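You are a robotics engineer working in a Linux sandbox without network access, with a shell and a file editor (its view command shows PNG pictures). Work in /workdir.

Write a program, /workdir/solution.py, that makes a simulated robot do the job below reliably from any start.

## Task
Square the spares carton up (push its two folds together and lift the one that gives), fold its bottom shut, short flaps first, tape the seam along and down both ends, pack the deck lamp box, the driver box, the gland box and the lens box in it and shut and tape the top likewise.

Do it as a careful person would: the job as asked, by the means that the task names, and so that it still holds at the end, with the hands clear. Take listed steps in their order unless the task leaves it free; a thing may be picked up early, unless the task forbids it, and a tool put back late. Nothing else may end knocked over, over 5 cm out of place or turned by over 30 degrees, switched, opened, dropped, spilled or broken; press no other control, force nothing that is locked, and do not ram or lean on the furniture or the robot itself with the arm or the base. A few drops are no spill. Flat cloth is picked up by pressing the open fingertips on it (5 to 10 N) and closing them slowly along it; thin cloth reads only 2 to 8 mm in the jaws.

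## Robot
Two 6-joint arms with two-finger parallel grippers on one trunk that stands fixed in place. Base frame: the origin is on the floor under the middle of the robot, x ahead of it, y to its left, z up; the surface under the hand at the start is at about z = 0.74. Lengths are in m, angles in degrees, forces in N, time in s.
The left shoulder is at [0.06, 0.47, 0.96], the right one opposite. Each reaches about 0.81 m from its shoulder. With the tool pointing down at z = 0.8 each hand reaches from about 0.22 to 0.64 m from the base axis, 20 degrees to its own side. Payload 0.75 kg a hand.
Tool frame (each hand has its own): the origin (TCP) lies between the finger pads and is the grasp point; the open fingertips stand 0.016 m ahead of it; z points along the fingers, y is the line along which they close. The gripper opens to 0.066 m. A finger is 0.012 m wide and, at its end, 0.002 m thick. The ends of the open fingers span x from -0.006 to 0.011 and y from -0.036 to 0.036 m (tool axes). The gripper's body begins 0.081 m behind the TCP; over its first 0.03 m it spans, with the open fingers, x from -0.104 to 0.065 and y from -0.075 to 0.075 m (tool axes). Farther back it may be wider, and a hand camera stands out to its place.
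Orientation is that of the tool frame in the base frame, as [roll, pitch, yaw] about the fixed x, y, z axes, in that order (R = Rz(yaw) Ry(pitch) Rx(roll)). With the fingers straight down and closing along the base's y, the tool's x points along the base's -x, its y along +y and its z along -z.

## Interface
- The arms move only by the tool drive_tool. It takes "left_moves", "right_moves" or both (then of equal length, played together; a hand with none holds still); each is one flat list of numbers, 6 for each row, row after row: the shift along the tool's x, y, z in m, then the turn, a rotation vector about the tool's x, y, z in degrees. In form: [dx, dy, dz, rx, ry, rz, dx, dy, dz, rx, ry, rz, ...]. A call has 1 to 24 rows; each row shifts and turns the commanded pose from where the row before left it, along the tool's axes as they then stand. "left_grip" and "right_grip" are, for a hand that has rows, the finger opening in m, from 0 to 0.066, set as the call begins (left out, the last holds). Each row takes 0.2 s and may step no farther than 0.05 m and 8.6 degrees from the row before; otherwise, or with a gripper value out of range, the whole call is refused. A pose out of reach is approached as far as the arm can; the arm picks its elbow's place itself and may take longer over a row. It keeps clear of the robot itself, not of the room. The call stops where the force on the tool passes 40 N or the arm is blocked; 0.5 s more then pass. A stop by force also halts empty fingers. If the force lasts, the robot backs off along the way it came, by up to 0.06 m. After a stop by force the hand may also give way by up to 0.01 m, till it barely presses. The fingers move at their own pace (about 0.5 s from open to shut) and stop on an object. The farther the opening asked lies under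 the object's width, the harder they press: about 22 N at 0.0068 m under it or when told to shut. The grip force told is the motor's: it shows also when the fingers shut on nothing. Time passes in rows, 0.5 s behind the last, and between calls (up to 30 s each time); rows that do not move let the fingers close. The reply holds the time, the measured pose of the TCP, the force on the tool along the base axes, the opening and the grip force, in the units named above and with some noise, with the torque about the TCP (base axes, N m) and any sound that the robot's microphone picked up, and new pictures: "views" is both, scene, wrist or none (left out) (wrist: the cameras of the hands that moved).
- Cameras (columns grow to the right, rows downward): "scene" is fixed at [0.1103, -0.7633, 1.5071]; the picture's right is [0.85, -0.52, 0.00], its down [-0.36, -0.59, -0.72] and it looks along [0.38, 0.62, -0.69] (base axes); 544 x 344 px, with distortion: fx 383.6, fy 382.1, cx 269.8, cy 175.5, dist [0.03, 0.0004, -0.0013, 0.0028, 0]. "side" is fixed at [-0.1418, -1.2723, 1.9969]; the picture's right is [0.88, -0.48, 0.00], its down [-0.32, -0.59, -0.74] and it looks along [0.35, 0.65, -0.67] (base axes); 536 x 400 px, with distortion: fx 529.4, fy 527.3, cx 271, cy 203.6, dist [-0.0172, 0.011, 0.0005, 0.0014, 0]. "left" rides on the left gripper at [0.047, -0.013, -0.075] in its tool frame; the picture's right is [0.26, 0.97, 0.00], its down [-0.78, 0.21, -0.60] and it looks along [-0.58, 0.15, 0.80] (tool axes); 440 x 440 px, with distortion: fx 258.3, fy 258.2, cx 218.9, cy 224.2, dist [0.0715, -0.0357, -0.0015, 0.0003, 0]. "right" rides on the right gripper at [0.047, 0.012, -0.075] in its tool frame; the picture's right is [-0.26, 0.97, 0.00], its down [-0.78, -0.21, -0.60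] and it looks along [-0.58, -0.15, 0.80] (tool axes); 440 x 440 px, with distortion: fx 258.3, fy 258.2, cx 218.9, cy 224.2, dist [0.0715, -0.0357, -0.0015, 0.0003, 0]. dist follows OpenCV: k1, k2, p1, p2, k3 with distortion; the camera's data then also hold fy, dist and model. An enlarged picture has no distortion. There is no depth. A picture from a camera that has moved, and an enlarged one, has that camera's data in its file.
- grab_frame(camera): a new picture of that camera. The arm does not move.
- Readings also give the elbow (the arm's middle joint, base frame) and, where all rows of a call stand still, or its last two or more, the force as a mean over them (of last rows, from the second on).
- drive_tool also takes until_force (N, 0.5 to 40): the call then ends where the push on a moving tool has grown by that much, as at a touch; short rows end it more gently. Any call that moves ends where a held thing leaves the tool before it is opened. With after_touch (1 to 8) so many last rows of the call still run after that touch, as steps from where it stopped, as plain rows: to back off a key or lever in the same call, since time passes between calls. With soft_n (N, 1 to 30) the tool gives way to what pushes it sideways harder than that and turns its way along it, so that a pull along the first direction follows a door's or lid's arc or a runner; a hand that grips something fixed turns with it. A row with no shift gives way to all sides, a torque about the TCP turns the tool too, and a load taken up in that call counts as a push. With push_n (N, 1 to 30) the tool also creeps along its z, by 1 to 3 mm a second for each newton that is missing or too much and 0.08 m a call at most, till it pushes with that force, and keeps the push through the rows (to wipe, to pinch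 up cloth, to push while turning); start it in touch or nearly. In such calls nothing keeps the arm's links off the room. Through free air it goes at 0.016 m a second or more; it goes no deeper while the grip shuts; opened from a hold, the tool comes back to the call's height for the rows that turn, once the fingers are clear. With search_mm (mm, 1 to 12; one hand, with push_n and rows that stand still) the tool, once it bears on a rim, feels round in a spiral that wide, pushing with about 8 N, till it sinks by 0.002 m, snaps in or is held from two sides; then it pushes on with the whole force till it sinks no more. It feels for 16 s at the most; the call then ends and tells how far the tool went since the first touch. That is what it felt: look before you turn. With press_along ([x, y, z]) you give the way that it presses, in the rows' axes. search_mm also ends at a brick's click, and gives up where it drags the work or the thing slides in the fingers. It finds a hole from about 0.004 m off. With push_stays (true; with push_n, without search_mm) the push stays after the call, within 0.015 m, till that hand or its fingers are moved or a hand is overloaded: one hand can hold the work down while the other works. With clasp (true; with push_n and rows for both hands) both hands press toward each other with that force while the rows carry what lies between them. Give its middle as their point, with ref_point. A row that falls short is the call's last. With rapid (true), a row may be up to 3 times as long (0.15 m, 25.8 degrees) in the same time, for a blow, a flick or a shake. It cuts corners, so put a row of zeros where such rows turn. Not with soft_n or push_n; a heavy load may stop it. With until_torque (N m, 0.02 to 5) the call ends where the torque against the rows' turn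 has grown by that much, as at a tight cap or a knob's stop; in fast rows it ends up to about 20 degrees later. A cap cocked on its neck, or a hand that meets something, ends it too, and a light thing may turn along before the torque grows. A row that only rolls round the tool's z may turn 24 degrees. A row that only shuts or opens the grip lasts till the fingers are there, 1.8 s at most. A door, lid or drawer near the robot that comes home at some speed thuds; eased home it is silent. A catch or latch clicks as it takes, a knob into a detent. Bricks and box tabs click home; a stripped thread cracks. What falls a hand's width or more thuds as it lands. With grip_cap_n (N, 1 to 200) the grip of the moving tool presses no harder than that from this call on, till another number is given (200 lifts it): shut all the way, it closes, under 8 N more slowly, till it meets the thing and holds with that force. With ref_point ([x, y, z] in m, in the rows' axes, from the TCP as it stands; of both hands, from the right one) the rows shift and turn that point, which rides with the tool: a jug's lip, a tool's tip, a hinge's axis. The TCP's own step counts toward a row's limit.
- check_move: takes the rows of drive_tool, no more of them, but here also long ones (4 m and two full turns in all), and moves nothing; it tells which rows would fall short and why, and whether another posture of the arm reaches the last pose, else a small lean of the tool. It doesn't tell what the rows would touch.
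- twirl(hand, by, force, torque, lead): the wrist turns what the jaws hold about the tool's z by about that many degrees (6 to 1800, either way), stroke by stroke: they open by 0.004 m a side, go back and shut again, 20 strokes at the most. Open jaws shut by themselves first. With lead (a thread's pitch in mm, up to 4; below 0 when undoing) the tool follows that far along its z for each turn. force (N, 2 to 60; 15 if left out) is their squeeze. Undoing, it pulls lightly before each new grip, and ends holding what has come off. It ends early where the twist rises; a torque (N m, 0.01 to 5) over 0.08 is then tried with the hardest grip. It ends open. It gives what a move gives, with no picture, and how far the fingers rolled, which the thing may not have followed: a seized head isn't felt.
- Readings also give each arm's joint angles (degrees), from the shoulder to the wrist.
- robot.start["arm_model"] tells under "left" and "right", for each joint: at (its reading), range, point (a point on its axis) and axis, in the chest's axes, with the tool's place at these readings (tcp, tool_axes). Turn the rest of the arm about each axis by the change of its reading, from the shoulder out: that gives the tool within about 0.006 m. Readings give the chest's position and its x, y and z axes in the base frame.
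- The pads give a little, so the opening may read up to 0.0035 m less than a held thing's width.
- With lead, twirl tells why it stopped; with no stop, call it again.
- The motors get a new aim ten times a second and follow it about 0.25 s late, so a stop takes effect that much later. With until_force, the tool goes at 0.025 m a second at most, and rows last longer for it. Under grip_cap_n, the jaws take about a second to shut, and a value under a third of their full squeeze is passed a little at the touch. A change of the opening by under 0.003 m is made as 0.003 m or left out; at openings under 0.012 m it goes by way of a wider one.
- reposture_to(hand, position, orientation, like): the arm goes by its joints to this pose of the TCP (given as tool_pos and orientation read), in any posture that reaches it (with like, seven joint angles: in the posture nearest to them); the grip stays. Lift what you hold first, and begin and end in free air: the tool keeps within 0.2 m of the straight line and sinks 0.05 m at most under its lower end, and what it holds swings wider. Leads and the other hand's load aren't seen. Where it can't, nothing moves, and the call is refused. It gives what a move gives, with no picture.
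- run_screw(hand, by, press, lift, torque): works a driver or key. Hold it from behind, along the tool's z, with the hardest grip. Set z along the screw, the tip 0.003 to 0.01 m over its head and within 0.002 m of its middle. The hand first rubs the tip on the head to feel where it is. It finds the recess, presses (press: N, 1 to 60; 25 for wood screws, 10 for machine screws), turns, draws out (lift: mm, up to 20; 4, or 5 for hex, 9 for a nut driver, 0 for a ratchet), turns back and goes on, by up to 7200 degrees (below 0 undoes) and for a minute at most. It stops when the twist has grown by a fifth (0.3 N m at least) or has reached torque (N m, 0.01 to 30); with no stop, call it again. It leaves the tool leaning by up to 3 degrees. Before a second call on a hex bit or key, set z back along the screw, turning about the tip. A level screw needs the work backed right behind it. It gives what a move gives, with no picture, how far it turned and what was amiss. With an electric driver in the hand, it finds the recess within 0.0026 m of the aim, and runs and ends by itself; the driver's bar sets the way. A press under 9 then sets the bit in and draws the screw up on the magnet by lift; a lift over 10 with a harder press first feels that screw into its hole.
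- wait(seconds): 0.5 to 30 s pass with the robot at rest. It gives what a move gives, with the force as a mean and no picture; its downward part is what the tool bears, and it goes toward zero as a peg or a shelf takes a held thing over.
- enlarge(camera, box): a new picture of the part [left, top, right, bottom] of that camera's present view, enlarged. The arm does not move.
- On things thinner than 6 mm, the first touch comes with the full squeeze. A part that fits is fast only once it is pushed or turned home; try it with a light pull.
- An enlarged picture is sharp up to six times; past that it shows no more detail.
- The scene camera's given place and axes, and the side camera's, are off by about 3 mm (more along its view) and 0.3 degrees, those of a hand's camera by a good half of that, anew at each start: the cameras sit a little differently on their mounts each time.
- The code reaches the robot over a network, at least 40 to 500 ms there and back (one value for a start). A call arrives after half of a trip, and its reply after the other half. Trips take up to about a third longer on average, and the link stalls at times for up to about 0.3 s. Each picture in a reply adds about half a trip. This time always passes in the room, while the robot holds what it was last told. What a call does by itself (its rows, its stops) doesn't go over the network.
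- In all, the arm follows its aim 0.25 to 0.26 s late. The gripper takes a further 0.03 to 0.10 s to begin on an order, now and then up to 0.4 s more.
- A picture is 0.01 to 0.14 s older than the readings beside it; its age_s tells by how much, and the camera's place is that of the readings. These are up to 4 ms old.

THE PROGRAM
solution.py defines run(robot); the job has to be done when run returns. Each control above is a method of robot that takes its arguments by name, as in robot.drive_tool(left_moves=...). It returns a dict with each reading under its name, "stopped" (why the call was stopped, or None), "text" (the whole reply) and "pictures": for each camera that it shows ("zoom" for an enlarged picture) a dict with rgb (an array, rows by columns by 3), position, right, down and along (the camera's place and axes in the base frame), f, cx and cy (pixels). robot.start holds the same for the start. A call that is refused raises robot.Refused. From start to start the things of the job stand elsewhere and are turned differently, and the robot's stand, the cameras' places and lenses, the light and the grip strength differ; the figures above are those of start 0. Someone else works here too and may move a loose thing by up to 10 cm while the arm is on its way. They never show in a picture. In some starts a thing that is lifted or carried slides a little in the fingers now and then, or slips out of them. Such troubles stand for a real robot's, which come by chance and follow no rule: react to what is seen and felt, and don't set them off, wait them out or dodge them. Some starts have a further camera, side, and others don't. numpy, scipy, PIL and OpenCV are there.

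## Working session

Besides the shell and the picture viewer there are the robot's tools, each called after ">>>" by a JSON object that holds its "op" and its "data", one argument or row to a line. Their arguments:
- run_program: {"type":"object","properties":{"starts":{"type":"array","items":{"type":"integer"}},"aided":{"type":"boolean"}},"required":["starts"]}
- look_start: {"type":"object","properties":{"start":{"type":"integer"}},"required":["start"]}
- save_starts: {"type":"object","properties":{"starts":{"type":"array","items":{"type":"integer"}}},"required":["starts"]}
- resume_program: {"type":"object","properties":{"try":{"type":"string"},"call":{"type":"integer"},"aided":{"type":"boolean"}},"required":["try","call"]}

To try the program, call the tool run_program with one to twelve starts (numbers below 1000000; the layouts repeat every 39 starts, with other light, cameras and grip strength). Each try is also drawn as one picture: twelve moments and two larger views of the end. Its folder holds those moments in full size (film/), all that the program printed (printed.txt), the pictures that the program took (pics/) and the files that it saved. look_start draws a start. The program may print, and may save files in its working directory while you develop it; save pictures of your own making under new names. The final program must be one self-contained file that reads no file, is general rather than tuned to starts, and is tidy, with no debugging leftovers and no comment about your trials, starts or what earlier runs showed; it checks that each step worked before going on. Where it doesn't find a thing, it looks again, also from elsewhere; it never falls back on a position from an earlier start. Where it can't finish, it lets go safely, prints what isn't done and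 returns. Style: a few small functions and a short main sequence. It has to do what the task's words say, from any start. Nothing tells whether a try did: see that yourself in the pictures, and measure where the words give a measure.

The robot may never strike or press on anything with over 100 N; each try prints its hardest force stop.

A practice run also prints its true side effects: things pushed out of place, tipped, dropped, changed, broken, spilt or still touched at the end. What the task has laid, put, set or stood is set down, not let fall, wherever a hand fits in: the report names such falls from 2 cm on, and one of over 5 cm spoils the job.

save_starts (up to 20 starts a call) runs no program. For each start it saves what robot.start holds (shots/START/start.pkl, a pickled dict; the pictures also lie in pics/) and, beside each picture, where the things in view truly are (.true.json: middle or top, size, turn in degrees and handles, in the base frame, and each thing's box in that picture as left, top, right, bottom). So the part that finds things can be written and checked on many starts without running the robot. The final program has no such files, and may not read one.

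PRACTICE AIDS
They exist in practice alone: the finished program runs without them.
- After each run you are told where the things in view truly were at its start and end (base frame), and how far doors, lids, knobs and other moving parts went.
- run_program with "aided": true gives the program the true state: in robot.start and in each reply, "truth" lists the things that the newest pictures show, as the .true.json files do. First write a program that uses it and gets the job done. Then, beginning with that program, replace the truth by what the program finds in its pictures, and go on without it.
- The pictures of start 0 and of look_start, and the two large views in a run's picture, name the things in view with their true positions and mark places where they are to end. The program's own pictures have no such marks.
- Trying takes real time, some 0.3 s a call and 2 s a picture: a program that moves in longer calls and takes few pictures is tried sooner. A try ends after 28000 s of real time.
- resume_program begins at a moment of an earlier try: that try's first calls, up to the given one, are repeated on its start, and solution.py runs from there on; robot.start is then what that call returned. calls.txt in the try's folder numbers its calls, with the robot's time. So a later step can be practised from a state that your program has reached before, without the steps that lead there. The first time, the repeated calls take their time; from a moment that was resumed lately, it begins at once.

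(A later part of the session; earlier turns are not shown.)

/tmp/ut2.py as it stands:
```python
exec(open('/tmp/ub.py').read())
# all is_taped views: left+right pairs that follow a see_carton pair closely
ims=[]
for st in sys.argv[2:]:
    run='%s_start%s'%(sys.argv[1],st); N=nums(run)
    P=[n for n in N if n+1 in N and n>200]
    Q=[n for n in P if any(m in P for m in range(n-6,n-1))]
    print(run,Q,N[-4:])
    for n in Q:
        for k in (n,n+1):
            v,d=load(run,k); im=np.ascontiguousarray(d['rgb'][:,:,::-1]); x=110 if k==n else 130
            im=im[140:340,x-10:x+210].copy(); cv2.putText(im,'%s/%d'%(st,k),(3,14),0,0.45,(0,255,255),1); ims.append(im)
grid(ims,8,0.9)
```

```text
truly, at the end (base frame, m): spares carton middle [0.444, -0.079, 0.792], turned -55.0 degrees; deck lamp box middle [0.341, -0.131, 0.767], turned -145.0 degrees; spares carton inside top [0.381, -0.123, 0.748], turned -55.0 degrees; driver box middle [0.45, -0.183, 0.762], turned 37.0 degrees; gland box middle [0.392, -0.083, 0.762], turned -55.0 degrees; lens box middle [0.419, -0.137, 0.759], turned -145.0 degrees; spares carton left top flap middle [0.342, -0.064, 0.839], turned to 90.1 degrees (shut 90.0, open 0.0); spares carton right top flap middle [0.423, -0.187, 0.839], turned to 90.0 degrees (shut 90.0, open 0.0); spares carton left wall middle [0.319, -0.033, 0.792], turned to 87.6 degrees (shut 90.0, open 0.0); spares carton right wall middle [0.446, -0.217, 0.792], turned to 87.6 degrees (shut 90.0, open 0.0); spares carton front top flap middle [0.413, -0.101, 0.843], turned to 90.3 degrees (shut 90.0, open 0.0); spares carton back top flap middle [0.353, -0.15, 0.843], turned to 89.9 degrees (shut 90.0, open 0.0); spares carton left bottom flap middle [0.342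, -0.064, 0.745], turned to 89.7 degrees (shut 90.0, open 0.0); spares carton right bottom flap middle [0.423, -0.187, 0.745], turned to 89.7 degrees (shut 90.0, open 0.0); red tape gun middle [0.51, -0.594, 0.769], turned 8.0 degrees; spares carton back wall middle [0.321, -0.171, 0.792], turned to 92.4 degrees (shut 90.0, open 0.0)
truly, parts that move: spares carton back wall turns from 90 (shut) to 0 (open) degrees: 178 at the start, 45 to 178 on the way, 92.4 at the end; spares carton right wall turns from 90 (shut) to 0 (open) degrees: 2 at the start, 2 to 135 on the way, 87.6 at the end; spares carton back bottom flap turns from 90 (shut) to 0 (open) degrees: 0 at the start, -0.1 to 90.3 on the way, 90 at the end; spares carton back top flap turns from 90 (shut) to 0 (open) degrees: 0 at the start, 0 to 90.3 on the way, 89.9 at the end; spares carton right bottom flap turns from 90 (shut) to 0 (open) degrees: -0 at the start, -10.4 to 149.6 on the way, 89.7 at the end; spares carton right top flap turns from 90 (shut) to 0 (open) degrees: -0 at the start, -9.6 to 143.7 on the way, 90 at the end; spares carton front bottom flap turns from 90 (shut) to 0 (open) degrees: 0 at the start, 0 to 90.3 on the way, 90 at the end; spares carton front top flap turns from 90 (shut) to 0 (open) degrees: 0 at the start, 0 to 90.3 on the way, 90.3 at the end
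Broke off: the fingers missed the lens box.
Done: squaring the carton up.
Done: shutting its bottom.
Done: taping its bottom.
Done: packing the boxes.
Done: shutting its top.
Done: taping its top.

start 1108: the program ran to its end; ended at 1001 s after 597 calls; force stops 0; side effects: none; picture: runs/101_start1108/film.png
truly, at the start (base frame, m): spares carton middle [0.289, -0.263, 0.742], turned -59.0 degrees; deck lamp box middle [0.426, 0.06, 0.761], turned -112.0 degrees; spares carton inside top [0.251, -0.286, 0.818], turned -59.0 degrees; driver box middle [0.544, -0.016, 0.755], turned 65.0 degrees; gland box middle [0.304, -0.01, 0.756], turned 165.0 degrees; lens box middle [0.405, -0.056, 0.753], turned 167.0 degrees; spares carton back wall middle [0.367, -0.391, 0.751], turned to 178.0 degrees (shut 90.0, open 0.0); spares carton back bottom flap middle [0.291, -0.437, 0.751], turned to 0.0 degrees (shut 90.0, open 0.0); spares carton left wall middle [0.27, -0.233, 0.748], turned to 2.0 degrees (shut 90.0, open 0.0); spares carton front bottom flap middle [0.213, -0.309, 0.742], turned to 0.0 degrees (shut 90.0, open 0.0); spares carton back top flap middle [0.443, -0.344, 0.751], turned to 0.0 degrees (shut 90.0, open 0.0); spares carton left top flap middle [0.343, -0.189, 0.748], turned to 0.0 degrees (shut 90.0, open 0.0); spares carton left bottom flap middle [0.198, -0.277, 0.748], turned to 0.0 degrees (shut 90.0, open 0.0); spares carton front top flap middle [0.365, -0.217, 0.742], turned to 0.0 degrees (shut 90.0, open 0.0); red tape gun middle [0.343, -0.611, 0.769], turned 2.0 degrees; leaflet middle [0.69, -0.405, 0.873], turned -86.0 degrees
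truly, at the end (base frame, m): spares carton middle [0.379, -0.125, 0.792], turned -64.0 degrees; deck lamp box middle [0.26, -0.161, 0.767], turned 118.0 degrees; spares carton inside top [0.31, -0.158, 0.748], turned -64.0 degrees; driver box middle [0.371, -0.228, 0.762], turned -151.0 degrees; gland box middle [0.329, -0.12, 0.762], turned -64.0 degrees; lens box middle [0.346, -0.177, 0.759], turned -153.0 degrees; spares carton left top flap middle [0.28, -0.095, 0.838], turned to 92.1 degrees (shut 90.0, open 0.0); spares carton right top flap middle [0.343, -0.228, 0.839], turned to 90.4 degrees (shut 90.0, open 0.0); spares carton left wall middle [0.262, -0.061, 0.792], turned to 87.5 degrees (shut 90.0, open 0.0); spares carton right wall middle [0.361, -0.262, 0.792], turned to 87.5 degrees (shut 90.0, open 0.0); spares carton back top flap middle [0.278, -0.181, 0.843], turned to 90.0 degrees (shut 90.0, open 0.0); spares carton front top flap middle [0.345, -0.141, 0.843], turned to 90.4 degrees (shut 90.0, open 0.0); red tape gun middle [0.352, -0.618, 0.769], turned 0.0 degrees; spares carton left bottom flap middle [0.28, -0.095, 0.745], turned to 89.7 degrees (shut 90.0, open 0.0); spares carton back wall middle [0.244, -0.198, 0.792], turned to 92.5 degrees (shut 90.0, open 0.0); leaflet middle [0.69, -0.405, 0.873], turned -86.0 degrees
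truly, parts that move: spares carton back wall turns from 90 (shut) to 0 (open) degrees: 178 at the start, 45 to 178 on the way, 92.5 at the end; spares carton back bottom flap turns from 90 (shut) to 0 (open) degrees: 0 at the start, 0 to 90.4 on the way, 90 at the end; spares carton left wall turns from 90 (shut) to 0 (open) degrees: 2 at the start, 2 to 135 on the way, 87.5 at the end; spares carton front bottom flap turns from 90 (shut) to 0 (open) degrees: 0 at the start, 0 to 90.3 on the way, 90 at the end; spares carton back top flap turns from 90 (shut) to 0 (open) degrees: 0 at the start, -0.1 to 90.3 on the way, 90 at the end; spares carton left top flap turns from 90 (shut) to 0 (open) degrees: 0 at the start, -11.4 to 152.3 on the way, 92.1 at the end; spares carton left bottom flap turns from 90 (shut) to 0 (open) degrees: 0 at the start, -11.7 to 146.2 on the way, 89.7 at the end; spares carton front top flap turns from 90 (shut) to 0 (open) degrees: 0 at the start, 0 to 90.4 on the way, 90.4 at the end
Done: squaring the carton up.
Done: shutting its bottom.
Done: taping its bottom.
Done: packing the boxes.
Done: shutting its top.
Done: taping its top.

start 1109: the program ran to its end; ended at 1234 s after 661 calls; force stops 0; side effects: none; picture: runs/101_start1109/film.png
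truly, at the start (base frame, m): spares carton middle [0.388, -0.272, 0.742], turned -120.0 degrees; deck lamp box middle [0.369, -0.009, 0.761], turned -2.0 degrees; spares carton inside top [0.349, -0.25, 0.818], turned -120.0 degrees; driver box middle [0.225, 0.043, 0.755], turned 113.0 degrees; gland box middle [0.235, 0.212, 0.756], turned -87.0 degrees; lens box middle [0.412, -0.08, 0.753], turned -174.0 degrees; spares carton front top flap middle [0.465, -0.316, 0.742], turned to 0.0 degrees (shut 90.0, open 0.0); spares carton back top flap middle [0.39, -0.446, 0.751], turned to 0.0 degrees (shut 90.0, open 0.0); spares carton left top flap middle [0.479, -0.284, 0.748], turned to 0.0 degrees (shut 90.0, open 0.0); spares carton back wall middle [0.313, -0.402, 0.751], turned to 178.0 degrees (shut 90.0, open 0.0); spares carton left wall middle [0.405, -0.241, 0.748], turned to 2.0 degrees (shut 90.0, open 0.0); spares carton left bottom flap middle [0.332, -0.199, 0.748], turned to 0.0 degrees (shut 90.0, open 0.0); spares carton front bottom flap middle [0.311, -0.228, 0.742], turned to 0.0 degrees (shut 90.0, open 0.0); spares carton back bottom flap middle [0.236, -0.358, 0.751], turned to 0.0 degrees (shut 90.0, open 0.0); leaflet middle [0.659, -0.187, 0.873], turned -83.0 degrees; red tape gun middle [0.438, -0.633, 0.769], turned 10.0 degrees
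truly, at the end (base frame, m): spares carton middle [0.381, -0.112, 0.792], turned -63.0 degrees; deck lamp box middle [0.265, -0.149, 0.767], turned -61.0 degrees; spares carton inside top [0.312, -0.146, 0.748], turned -63.0 degrees; driver box middle [0.374, -0.215, 0.762], turned -151.0 degrees; gland box middle [0.325, -0.109, 0.762], turned 117.0 degrees; lens box middle [0.343, -0.165, 0.759], turned -153.0 degrees; spares carton left top flap middle [0.282, -0.082, 0.839], turned to 90.0 degrees (shut 90.0, open 0.0); spares carton right top flap middle [0.345, -0.215, 0.839], turned to 90.0 degrees (shut 90.0, open 0.0); spares carton left wall middle [0.263, -0.049, 0.792], turned to 87.7 degrees (shut 90.0, open 0.0); spares carton right wall middle [0.364, -0.249, 0.792], turned to 87.7 degrees (shut 90.0, open 0.0); spares carton front top flap middle [0.347, -0.129, 0.843], turned to 90.3 degrees (shut 90.0, open 0.0); spares carton back top flap middle [0.28, -0.169, 0.843], turned to 89.9 degrees (shut 90.0, open 0.0); spares carton left bottom flap middle [0.282, -0.082, 0.745], turned to 89.7 degrees (shut 90.0, open 0.0); spares carton back wall middle [0.246, -0.186, 0.792], turned to 92.3 degrees (shut 90.0, open 0.0); red tape gun middle [0.437, -0.639, 0.769], turned 7.0 degrees; leaflet middle [0.659, -0.187, 0.873], turned -83.0 degrees
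truly, parts that move: spares carton front top flap turns from 90 (shut) to 0 (open) degrees: 0 at the start, 0 to 90.3 on the way, 90.3 at the end; spares carton back top flap turns from 90 (shut) to 0 (open) degrees: 0 at the start, -0.1 to 90.3 on the way, 89.9 at the end; spares carton left top flap turns from 90 (shut) to 0 (open) degrees: 0 at the start, -10.5 to 152.1 on the way, 90 at the end; spares carton back wall turns from 90 (shut) to 0 (open) degrees: 178 at the start, 45 to 178 on the way, 92.3 at the end; spares carton left wall turns from 90 (shut) to 0 (open) degrees: 2 at the start, 2 to 135 on the way, 87.7 at the end; spares carton left bottom flap turns from 90 (shut) to 0 (open) degrees: 0 at the start, -10.5 to 147.4 on the way, 89.7 at the end; spares carton front bottom flap turns from 90 (shut) to 0 (open) degrees: 0 at the start, 0 to 90.3 on the way, 90 at the end; spares carton back bottom flap turns from 90 (shut) to 0 (open) degrees: 0 at the start, 0 to 90.3 on the way, 90 at the end
Done: squaring the carton up.
Done: shutting its bottom.
Done: taping its bottom.
Broke off: a move was cut short (stopped in row 5 (left hand): the held thing left the tool; the commanded pose is now the measured one).
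Done: packing the boxes.
Done: shutting its top.
Done: taping its top.

start 1110: the program ran to its end; ended at 1144 s after 550 calls; force stops 0; side effects: none; picture: runs/101_start1110/film.png
truly, at the start (base frame, m): spares carton middle [0.272, -0.229, 0.742], turned -87.0 degrees; deck lamp box middle [0.364, -0.045, 0.761], turned -86.0 degrees; spares carton inside top [0.228, -0.232, 0.818], turned -87.0 degrees; driver box middle [0.327, 0.072, 0.755], turned 25.0 degrees; gland box middle [0.392, 0.168, 0.756], turned 170.0 degrees; lens box middle [0.528, 0.045, 0.753], turned -59.0 degrees; spares carton back wall middle [0.281, -0.379, 0.751], turned to 178.0 degrees (shut 90.0, open 0.0); spares carton back top flap middle [0.369, -0.374, 0.751], turned to 0.0 degrees (shut 90.0, open 0.0); spares carton right wall middle [0.283, -0.414, 0.744], turned to 2.0 degrees (shut 90.0, open 0.0); spares carton right top flap middle [0.367, -0.409, 0.744], turned to -0.0 degrees (shut 90.0, open 0.0); spares carton front top flap middle [0.361, -0.224, 0.742], turned to 0.0 degrees (shut 90.0, open 0.0); spares carton back bottom flap middle [0.192, -0.384, 0.751], turned to 0.0 degrees (shut 90.0, open 0.0); spares carton left wall middle [0.27, -0.194, 0.748], turned to 2.0 degrees (shut 90.0, open 0.0); spares carton left top flap middle [0.355, -0.189, 0.748], turned to 0.0 degrees (shut 90.0, open 0.0); spares carton right bottom flap middle [0.198, -0.419, 0.744], turned to -0.0 degrees (shut 90.0, open 0.0); spares carton front bottom flap middle [0.183, -0.234, 0.742], turned to 0.0 degrees (shut 90.0, open 0.0)
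truly, at the end (base frame, m): spares carton middle [0.39, -0.107, 0.792], turned -65.0 degrees; deck lamp box middle [0.277, -0.139, 0.767], turned 116.0 degrees; spares carton inside top [0.32, -0.139, 0.748], turned -65.0 degrees; driver box middle [0.381, -0.207, 0.762], turned 27.0 degrees; gland box middle [0.343, -0.104, 0.762], turned -64.0 degrees; lens box middle [0.359, -0.157, 0.759], turned 26.0 degrees; spares carton left top flap middle [0.292, -0.075, 0.838], turned to 91.1 degrees (shut 90.0, open 0.0); spares carton right top flap middle [0.351, -0.21, 0.839], turned to 90.0 degrees (shut 90.0, open 0.0); spares carton left wall middle [0.275, -0.041, 0.792], turned to 87.5 degrees (shut 90.0, open 0.0); spares carton right wall middle [0.368, -0.244, 0.792], turned to 87.5 degrees (shut 90.0, open 0.0); spares carton back top flap middle [0.287, -0.161, 0.843], turned to 89.6 degrees (shut 90.0, open 0.0); spares carton front top flap middle [0.355, -0.123, 0.843], turned to 90.3 degrees (shut 90.0, open 0.0); leaflet middle [0.601, -0.27, 0.873], turned -90.0 degrees; spares carton left bottom flap middle [0.292, -0.075, 0.745], turned to 89.7 degrees (shut 90.0, open 0.0); spares carton right bottom flap middle [0.351, -0.21, 0.745], turned to 89.7 degrees (shut 90.0, open 0.0); spares carton back wall middle [0.253, -0.177, 0.792], turned to 92.5 degrees (shut 90.0, open 0.0)
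truly, parts that move: spares carton back wall turns from 90 (shut) to 0 (open) degrees: 178 at the start, 45 to 178 on the way, 92.5 at the end; spares carton back top flap turns from 90 (shut) to 0 (open) degrees: 0 at the start, -0.9 to 90.2 on the way, 89.6 at the end; spares carton right wall turns from 90 (shut) to 0 (open) degrees: 2 at the start, 2 to 135 on the way, 87.5 at the end; spares carton right top flap turns from 90 (shut) to 0 (open) degrees: -0 at the start, -10.6 to 143.6 on the way, 90 at the end; spares carton front top flap turns from 90 (shut) to 0 (open) degrees: 0 at the start, -2.2 to 90.4 on the way, 90.3 at the end; spares carton back bottom flap turns from 90 (shut) to 0 (open) degrees: 0 at the start, 0 to 90.4 on the way, 90 at the end; spares carton left wall turns from 90 (shut) to 0 (open) degrees: 2 at the start, 2 to 135 on the way, 87.5 at the end; spares carton left top flap turns from 90 (shut) to 0 (open) degrees: 0 at the start, -11 to 151 on the way, 91.1 at the end
Done: squaring the carton up.
Done: shutting its bottom.
Done: taping its bottom.
Done: packing the boxes.
Done: shutting its top.
Done: taping its top.

start 1111: the program ran to its end; ended at 1023 s after 583 calls; force stops 0; side effects: none; picture: runs/101_start1111/film.png
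truly, at the start (base frame, m): spares carton middle [0.336, -0.204, 0.742], turned -62.0 degrees; deck lamp box middle [0.463, 0.004, 0.761], turned -157.0 degrees; spares carton inside top [0.297, -0.225, 0.818], turned -62.0 degrees; driver box middle [0.383, 0.165, 0.755], turned 116.0 degrees; gland box middle [0.559, -0.107, 0.756], turned -143.0 degrees; lens box middle [0.559, 0.104, 0.753], turned -65.0 degrees; spares carton back wall middle [0.407, -0.336, 0.751], turned to 178.0 degrees (shut 90.0, open 0.0); spares carton back top flap middle [0.485, -0.294, 0.751], turned to 0.0 degrees (shut 90.0, open 0.0); spares carton right wall middle [0.423, -0.367, 0.744], turned to 2.0 degrees (shut 90.0, open 0.0); spares carton left top flap middle [0.394, -0.133, 0.748], turned to 0.0 degrees (shut 90.0, open 0.0); spares carton right top flap middle [0.498, -0.327, 0.744], turned to -0.0 degrees (shut 90.0, open 0.0); spares carton back bottom flap middle [0.328, -0.378, 0.751], turned to 0.0 degrees (shut 90.0, open 0.0); spares carton right bottom flap middle [0.348, -0.407, 0.744], turned to -0.0 degrees (shut 90.0, open 0.0); spares carton front top flap middle [0.414, -0.162, 0.742], turned to 0.0 degrees (shut 90.0, open 0.0); spares carton left wall middle [0.319, -0.173, 0.748], turned to 2.0 degrees (shut 90.0, open 0.0); spares carton front bottom flap middle [0.258, -0.246, 0.742], turned to 0.0 degrees (shut 90.0, open 0.0)
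truly, at the end (base frame, m): spares carton middle [0.392, -0.112, 0.792], turned -62.0 degrees; deck lamp box middle [0.274, -0.153, 0.767], turned 30.0 degrees; spares carton inside top [0.324, -0.148, 0.748], turned -62.0 degrees; driver box middle [0.388, -0.215, 0.762], turned -150.0 degrees; gland box middle [0.341, -0.112, 0.762], turned -62.0 degrees; lens box middle [0.36, -0.166, 0.759], turned 29.0 degrees; spares carton right top flap middle [0.359, -0.217, 0.839], turned to 90.3 degrees (shut 90.0, open 0.0); spares carton left top flap middle [0.292, -0.085, 0.838], turned to 91.8 degrees (shut 90.0, open 0.0); spares carton right wall middle [0.378, -0.25, 0.792], turned to 87.5 degrees (shut 90.0, open 0.0); spares carton left wall middle [0.273, -0.052, 0.792], turned to 87.5 degrees (shut 90.0, open 0.0); spares carton back top flap middle [0.293, -0.172, 0.843], turned to 89.9 degrees (shut 90.0, open 0.0); red tape gun middle [0.397, -0.583, 0.769], turned 18.0 degrees; spares carton front top flap middle [0.358, -0.13, 0.843], turned to 90.3 degrees (shut 90.0, open 0.0); spares carton back wall middle [0.259, -0.19, 0.792], turned to 92.5 degrees (shut 90.0, open 0.0); spares carton left bottom flap middle [0.292, -0.085, 0.745], turned to 89.7 degrees (shut 90.0, open 0.0); leaflet middle [0.733, -0.345, 0.873], turned -85.0 degrees
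truly, parts that move: spares carton back wall turns from 90 (shut) to 0 (open) degrees: 178 at the start, 45 to 178 on the way, 92.5 at the end; spares carton back top flap turns from 90 (shut) to 0 (open) degrees: 0 at the start, 0 to 90.3 on the way, 89.9 at the end; spares carton right wall turns from 90 (shut) to 0 (open) degrees: 2 at the start, 2 to 135 on the way, 87.5 at the end; spares carton left top flap turns from 90 (shut) to 0 (open) degrees: 0 at the start, -11.8 to 151.9 on the way, 91.8 at the end; spares carton right top flap turns from 90 (shut) to 0 (open) degrees: -0 at the start, -10.8 to 144 on the way, 90.3 at the end; spares carton back bottom flap turns from 90 (shut) to 0 (open) degrees: 0 at the start, -0.2 to 90.4 on the way, 90 at the end; spares carton right bottom flap turns from 90 (shut) to 0 (open) degrees: -0 at the start, -10.7 to 153.5 on the way, 89.7 at the end; spares carton front top flap turns from 90 (shut) to 0 (open) degrees: 0 at the start, 0 to 90.4 on the way, 90.3 at the end
Done: squaring the carton up.
Done: shutting its bottom.
Done: taping its bottom.
Done: packing the boxes.
Done: shutting its top.
Done: taping its top.

start 1112: the program ran to its end; ended at 1052 s after 576 calls; force stops 0; side effects: none; picture: runs/101_start1112/film.png
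truly, at the start (base frame, m): spares carton middle [0.453, -0.211, 0.742], turned -112.0 degrees; deck lamp box middle [0.384, 0.27, 0.761], turned -146.0 degrees; spares carton inside top [0.411, -0.194, 0.818], turned -112.0 degrees; driver box middle [0.428, 0.038, 0.755], turned 94.0 degrees; gland box middle [0.279, 0.043, 0.756], turned -140.0 degrees; lens box middle [0.538, 0.071, 0.753], turned 175.0 degrees; spares carton front bottom flap middle [0.37, -0.178, 0.742], turned to 0.0 degrees (shut 90.0, open 0.0); spares carton left bottom flap middle [0.387, -0.147, 0.748], turned to 0.0 degrees (shut 90.0, open 0.0); spares carton back bottom flap middle [0.314, -0.317, 0.751], turned to 0.0 degrees (shut 90.0, open 0.0); spares carton left wall middle [0.466, -0.178, 0.748], turned to 2.0 degrees (shut 90.0, open 0.0); spares carton back wall middle [0.397, -0.35, 0.751], turned to 178.0 degrees (shut 90.0, open 0.0); spares carton right bottom flap middle [0.305, -0.351, 0.744], turned to -0.0 degrees (shut 90.0, open 0.0); spares carton right wall middle [0.384, -0.383, 0.744], turned to 2.0 degrees (shut 90.0, open 0.0); spares carton left top flap middle [0.544, -0.21, 0.748], turned to 0.0 degrees (shut 90.0, open 0.0); spares carton front top flap middle [0.535, -0.244, 0.742], turned to 0.0 degrees (shut 90.0, open 0.0); spares carton back top flap middle [0.479, -0.383, 0.751], turned to 0.0 degrees (shut 90.0, open 0.0)
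truly, at the end (base frame, m): spares carton middle [0.389, -0.107, 0.792], turned -62.0 degrees; deck lamp box middle [0.272, -0.148, 0.767], turned 119.0 degrees; spares carton inside top [0.321, -0.144, 0.748], turned -62.0 degrees; driver box middle [0.383, -0.211, 0.762], turned -150.0 degrees; gland box middle [0.332, -0.107, 0.762], turned -61.0 degrees; lens box middle [0.357, -0.161, 0.759], turned -151.0 degrees; spares carton left top flap middle [0.289, -0.081, 0.839], turned to 90.8 degrees (shut 90.0, open 0.0); spares carton right top flap middle [0.356, -0.212, 0.839], turned to 90.2 degrees (shut 90.0, open 0.0); spares carton left wall middle [0.27, -0.048, 0.792], turned to 87.8 degrees (shut 90.0, open 0.0); spares carton right wall middle [0.375, -0.245, 0.792], turned to 87.8 degrees (shut 90.0, open 0.0); spares carton back top flap middle [0.29, -0.167, 0.843], turned to 90.0 degrees (shut 90.0, open 0.0); spares carton front top flap middle [0.355, -0.125, 0.843], turned to 90.3 degrees (shut 90.0, open 0.0); red tape gun middle [0.383, -0.609, 0.769], turned 18.0 degrees; spares carton left bottom flap middle [0.289, -0.081, 0.745], turned to 89.7 degrees (shut 90.0, open 0.0); spares carton back wall middle [0.256, -0.185, 0.792], turned to 92.2 degrees (shut 90.0, open 0.0); leaflet middle [0.698, -0.259, 0.873], turned -94.0 degrees
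truly, parts that move: spares carton front bottom flap turns from 90 (shut) to 0 (open) degrees: 0 at the start, 0 to 90.3 on the way, 90 at the end; spares carton left bottom flap turns from 90 (shut) to 0 (open) degrees: 0 at the start, -10 to 147.1 on the way, 89.7 at the end; spares carton back bottom flap turns from 90 (shut) to 0 (open) degrees: 0 at the start, 0 to 90.4 on the way, 90 at the end; spares carton left wall turns from 90 (shut) to 0 (open) degrees: 2 at the start, 2 to 135 on the way, 87.8 at the end; spares carton back wall turns from 90 (shut) to 0 (open) degrees: 178 at the start, 45 to 178 on the way, 92.2 at the end; spares carton right bottom flap turns from 90 (shut) to 0 (open) degrees: -0 at the start, -10.5 to 152.9 on the way, 89.7 at the end; spares carton right wall turns from 90 (shut) to 0 (open) degrees: 2 at the start, 2 to 135 on the way, 87.8 at the end; spares carton left top flap turns from 90 (shut) to 0 (open) degrees: 0 at the start, -10.7 to 150.7 on the way, 90.8 at the end
Broke off: the fingers missed the lens box.
Done: squaring the carton up.
Done: shutting its bottom.
Done: taping its bottom.
Done: packing the boxes.
Done: shutting its top.
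Done: taping its top.

start 1113: the program ran to its end; ended at 992 s after 536 calls; force stops 0; side effects: none; picture: runs/101_start1113/film.png
truly, at the start (base frame, m): spares carton middle [0.397, -0.179, 0.742], turned -87.0 degrees; deck lamp box middle [0.326, 0.042, 0.761], turned 19.0 degrees; spares carton inside top [0.352, -0.181, 0.818], turned -87.0 degrees; driver box middle [0.545, 0.003, 0.755], turned -16.0 degrees; gland box middle [0.392, 0.143, 0.756], turned -121.0 degrees; lens box middle [0.574, 0.193, 0.753], turned 15.0 degrees; spares carton left wall middle [0.395, -0.144, 0.748], turned to 2.0 degrees (shut 90.0, open 0.0); spares carton left bottom flap middle [0.31, -0.148, 0.748], turned to 0.0 degrees (shut 90.0, open 0.0); spares carton front bottom flap middle [0.308, -0.183, 0.742], turned to 0.0 degrees (shut 90.0, open 0.0); spares carton back wall middle [0.404, -0.328, 0.751], turned to 178.0 degrees (shut 90.0, open 0.0); spares carton left top flap middle [0.48, -0.139, 0.748], turned to 0.0 degrees (shut 90.0, open 0.0); spares carton back bottom flap middle [0.315, -0.333, 0.751], turned to 0.0 degrees (shut 90.0, open 0.0); spares carton front top flap middle [0.485, -0.174, 0.742], turned to 0.0 degrees (shut 90.0, open 0.0); spares carton back top flap middle [0.493, -0.324, 0.751], turned to 0.0 degrees (shut 90.0, open 0.0); spares carton right wall middle [0.406, -0.364, 0.744], turned to 2.0 degrees (shut 90.0, open 0.0); spares carton right bottom flap middle [0.321, -0.368, 0.744], turned to -0.0 degrees (shut 90.0, open 0.0)
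truly, at the end (base frame, m): spares carton middle [0.4, -0.111, 0.792], turned -64.0 degrees; deck lamp box middle [0.287, -0.145, 0.767], turned -152.0 degrees; spares carton inside top [0.331, -0.145, 0.748], turned -64.0 degrees; driver box middle [0.392, -0.214, 0.762], turned 29.0 degrees; gland box middle [0.342, -0.108, 0.762], turned -62.0 degrees; lens box middle [0.366, -0.164, 0.759], turned 27.0 degrees; spares carton left top flap middle [0.301, -0.081, 0.839], turned to 90.0 degrees (shut 90.0, open 0.0); spares carton right top flap middle [0.364, -0.214, 0.839], turned to 90.0 degrees (shut 90.0, open 0.0); spares carton left wall middle [0.282, -0.048, 0.792], turned to 87.5 degrees (shut 90.0, open 0.0); spares carton right wall middle [0.382, -0.248, 0.792], turned to 87.5 degrees (shut 90.0, open 0.0); spares carton back top flap middle [0.299, -0.168, 0.843], turned to 90.0 degrees (shut 90.0, open 0.0); spares carton front top flap middle [0.366, -0.128, 0.843], turned to 90.3 degrees (shut 90.0, open 0.0); red tape gun middle [0.485, -0.564, 0.769], turned -4.0 degrees; spares carton left bottom flap middle [0.301, -0.081, 0.745], turned to 89.7 degrees (shut 90.0, open 0.0); spares carton back wall middle [0.265, -0.185, 0.792], turned to 92.5 degrees (shut 90.0, open 0.0); spares carton back bottom flap middle [0.299, -0.168, 0.742], turned to 90.0 degrees (shut 90.0, open 0.0)
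truly, parts that move: spares carton left wall turns from 90 (shut) to 0 (open) degrees: 2 at the start, 2 to 135 on the way, 87.5 at the end; spares carton left bottom flap turns from 90 (shut) to 0 (open) degrees: 0 at the start, -10.4 to 151 on the way, 89.7 at the end; spares carton front bottom flap turns from 90 (shut) to 0 (open) degrees: 0 at the start, 0 to 90.4 on the way, 90 at the end; spares carton back wall turns from 90 (shut) to 0 (open) degrees: 178 at the start, 45 to 178 on the way, 92.5 at the end; spares carton left top flap turns from 90 (shut) to 0 (open) degrees: 0 at the start, -10.4 to 152.4 on the way, 90 at the end; spares carton back bottom flap turns from 90 (shut) to 0 (open) degrees: 0 at the start, 0 to 90.4 on the way, 90 at the end; spares carton front top flap turns from 90 (shut) to 0 (open) degrees: 0 at the start, -0.8 to 90.3 on the way, 90.3 at the end; spares carton back top flap turns from 90 (shut) to 0 (open) degrees: 0 at the start, -0.1 to 90.3 on the way, 90 at the end
Done: squaring the carton up.
Done: shutting its bottom.
Done: taping its bottom.
Done: packing the boxes.
Done: shutting its top.
Done: taping its top.
```

```bash
cd /workdir; python3 /tmp/ut2.py 101 1130 1136 1104 1105 1107 1108 1109 1110 1111 1112 1113; cp pics/t.png pics/tape101.png; python3 /tmp/ua.py 101_start1106 "[n for n in N if n>20]" 8 0.45; sed -n '/^def drag_box/,/^def pack(/p' solution.py; sed -n '/^def box_grasps/,/^def packing_grasps/p' solution.py; grep -n "couldn't be put aside" -B32 solution.py
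```

```text
101_start1130 [415, 690] [687, 688, 690, 691]
101_start1136 [445, 743] [740, 741, 743, 744]
101_start1104 [353, 626] [623, 624, 626, 627]
101_start1105 [364, 651] [648, 649, 651, 652]
101_start1107 [370, 649] [646, 647, 649, 650]
101_start1108 [376, 652] [649, 650, 652, 653]
101_start1109 [431, 721] [718, 719, 721, 722]
101_start1110 [607] [604, 605, 607, 608]
101_start1111 [359, 639] [636, 637, 639, 640]
101_start1112 [342, 632] [629, 630, 632, 633]
101_start1113 [320, 590] [587, 588, 590, 591]
[24, 29, 32, 34, 37, 39, 43, 46, 49, 62, 74, 77, 91, 94, 99, 101, 106, 108, 113, 115, 120, 122, 127, 129, 133, 136, 140, 143]
def drag_box(rig, name, place):
    """Press on a box that the left hand can't get round, and slide it toward a spot where it can."""
    way = vec(*(EASY_SPOT - place[:2]), 0)
    start = vec(*place[:2], TABLE + BOXES[name][2]) - 0.005 * unit(way)
    points = [start + share * way * min(1, 0.14 / norm(way)) for share in np.linspace(0, 1, 5)]
    for el, hand, inward in itertools.product((70, 60, 50, 44, 38), HANDS, (False, True)):
        path = [tips(point, aim(190 if inward else azimuth(point - SHOULDER[hand]), el)) for point in points]
        path = [up(path[0], 0.08), up(path[0], 0.025), *path, up(path[-1], 0.09)]
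        if within_reach(hand, path):
            rig.travel(**{hand: path})
            rig.move(**{hand: path[1]}, step=0.02, grips={hand: 0.018})
            rig.bear(**{hand: path[2:-1]})
            rig.move(**{hand: path[-1]})
            return rig.go_home("right")
    raise Failed(f"the {name} is out of reach")


def park(rig, name, boxes, places):
    """Stand the box out of the carton's way, by the left arm; gives its new place."""
    if not surely_reached(box_grasps, name, boxes[name]):
        return drag_box(rig, name, boxes[name])
    grasp = take_box(rig, name, boxes[name], box_grasps, 0.08)
    x = max(places.parking, key=lambda x: min([0.08] + [norm((x, PARKING_Y) - place[:2])
                                                        for other, place in boxes.items() if other != name]))
    el = np.degrees(np.arcsin(min(-grasp[1][2, 2], 1)))
    set_box_down(rig, tips(vec(x, PARKING_Y, TABLE + 0.012), aim(-90, el)))
    return vec(x, PARKING_Y, 90)


def pack(rig, name, place, carton):
def box_grasps(name, place, els=(90, 80, 70, 60, 50), ahead=0.0, height=0.012):
    """The grasps across the box that the left arm reaches, the best first."""
    options = []
    for el, turn in itertools.product(els, range(0, 360, 90 if name == "deck lamp box" else 180)):
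        az = place[2] + turn
        grasp = tips(vec(*place[:2], TABLE + height) + ahead * heading(az), aim(az, el))
        if within_reach("left", [hover(grasp), up(grasp, 0.05), grasp]):
            options.append((abs(wrap(az - azimuth(grasp[0] - SHOULDER["left"]))) / 20 - el, grasp))
    return [grasp for _, grasp in sorted(options, key=lambda o: o[0])]


def packing_grasps(name, place):
1661-    for _ in range(3):
1662-        draw_back(rig)
1663-        with suppress(Failed):
1664-            if rig.holds("left"):
1665-                set_box_down(rig, rig.arms["left"].taken_from)
1666-            if rig.holds("right"):
1667-                return_gun(rig)
1668-            return
1669-    raise Failed("what a hand holds couldn't be put back")
1670-
1671-
1672-def tried(rig, step, *arguments):
1673-    """What the step gives; None, and the hands clear, if it broke off."""
1674-    try:
1675-        return step(rig, *arguments)
1676-    except Failed as trouble:
1677-        print(f"Broke off: {trouble}.")
1678-        clear_hands(rig)
1679-        return None
1680-
1681-
1682-def park_boxes(rig, places):
1683-    """Clear the table's middle; the boxes are looked for anew after any trouble, and at the end."""
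1684-    for _ in range(10):
1685-        boxes = find_boxes(rig, BOXES)
1686-        waiting = [name for name in boxes if boxes[name][1] < PARKING_Y - 0.035]
1687-        if not waiting:
1688-            return
1689-        for name in sorted(waiting, key=lambda name: (not surely_reached(box_grasps, name, boxes[name]), -boxes[name][1])):
1690-            boxes[name] = tried(rig, park, name, boxes, places)
1691-            if boxes[name] is None:
1692-                break
1693:    raise Failed("the boxes couldn't be put aside")
```

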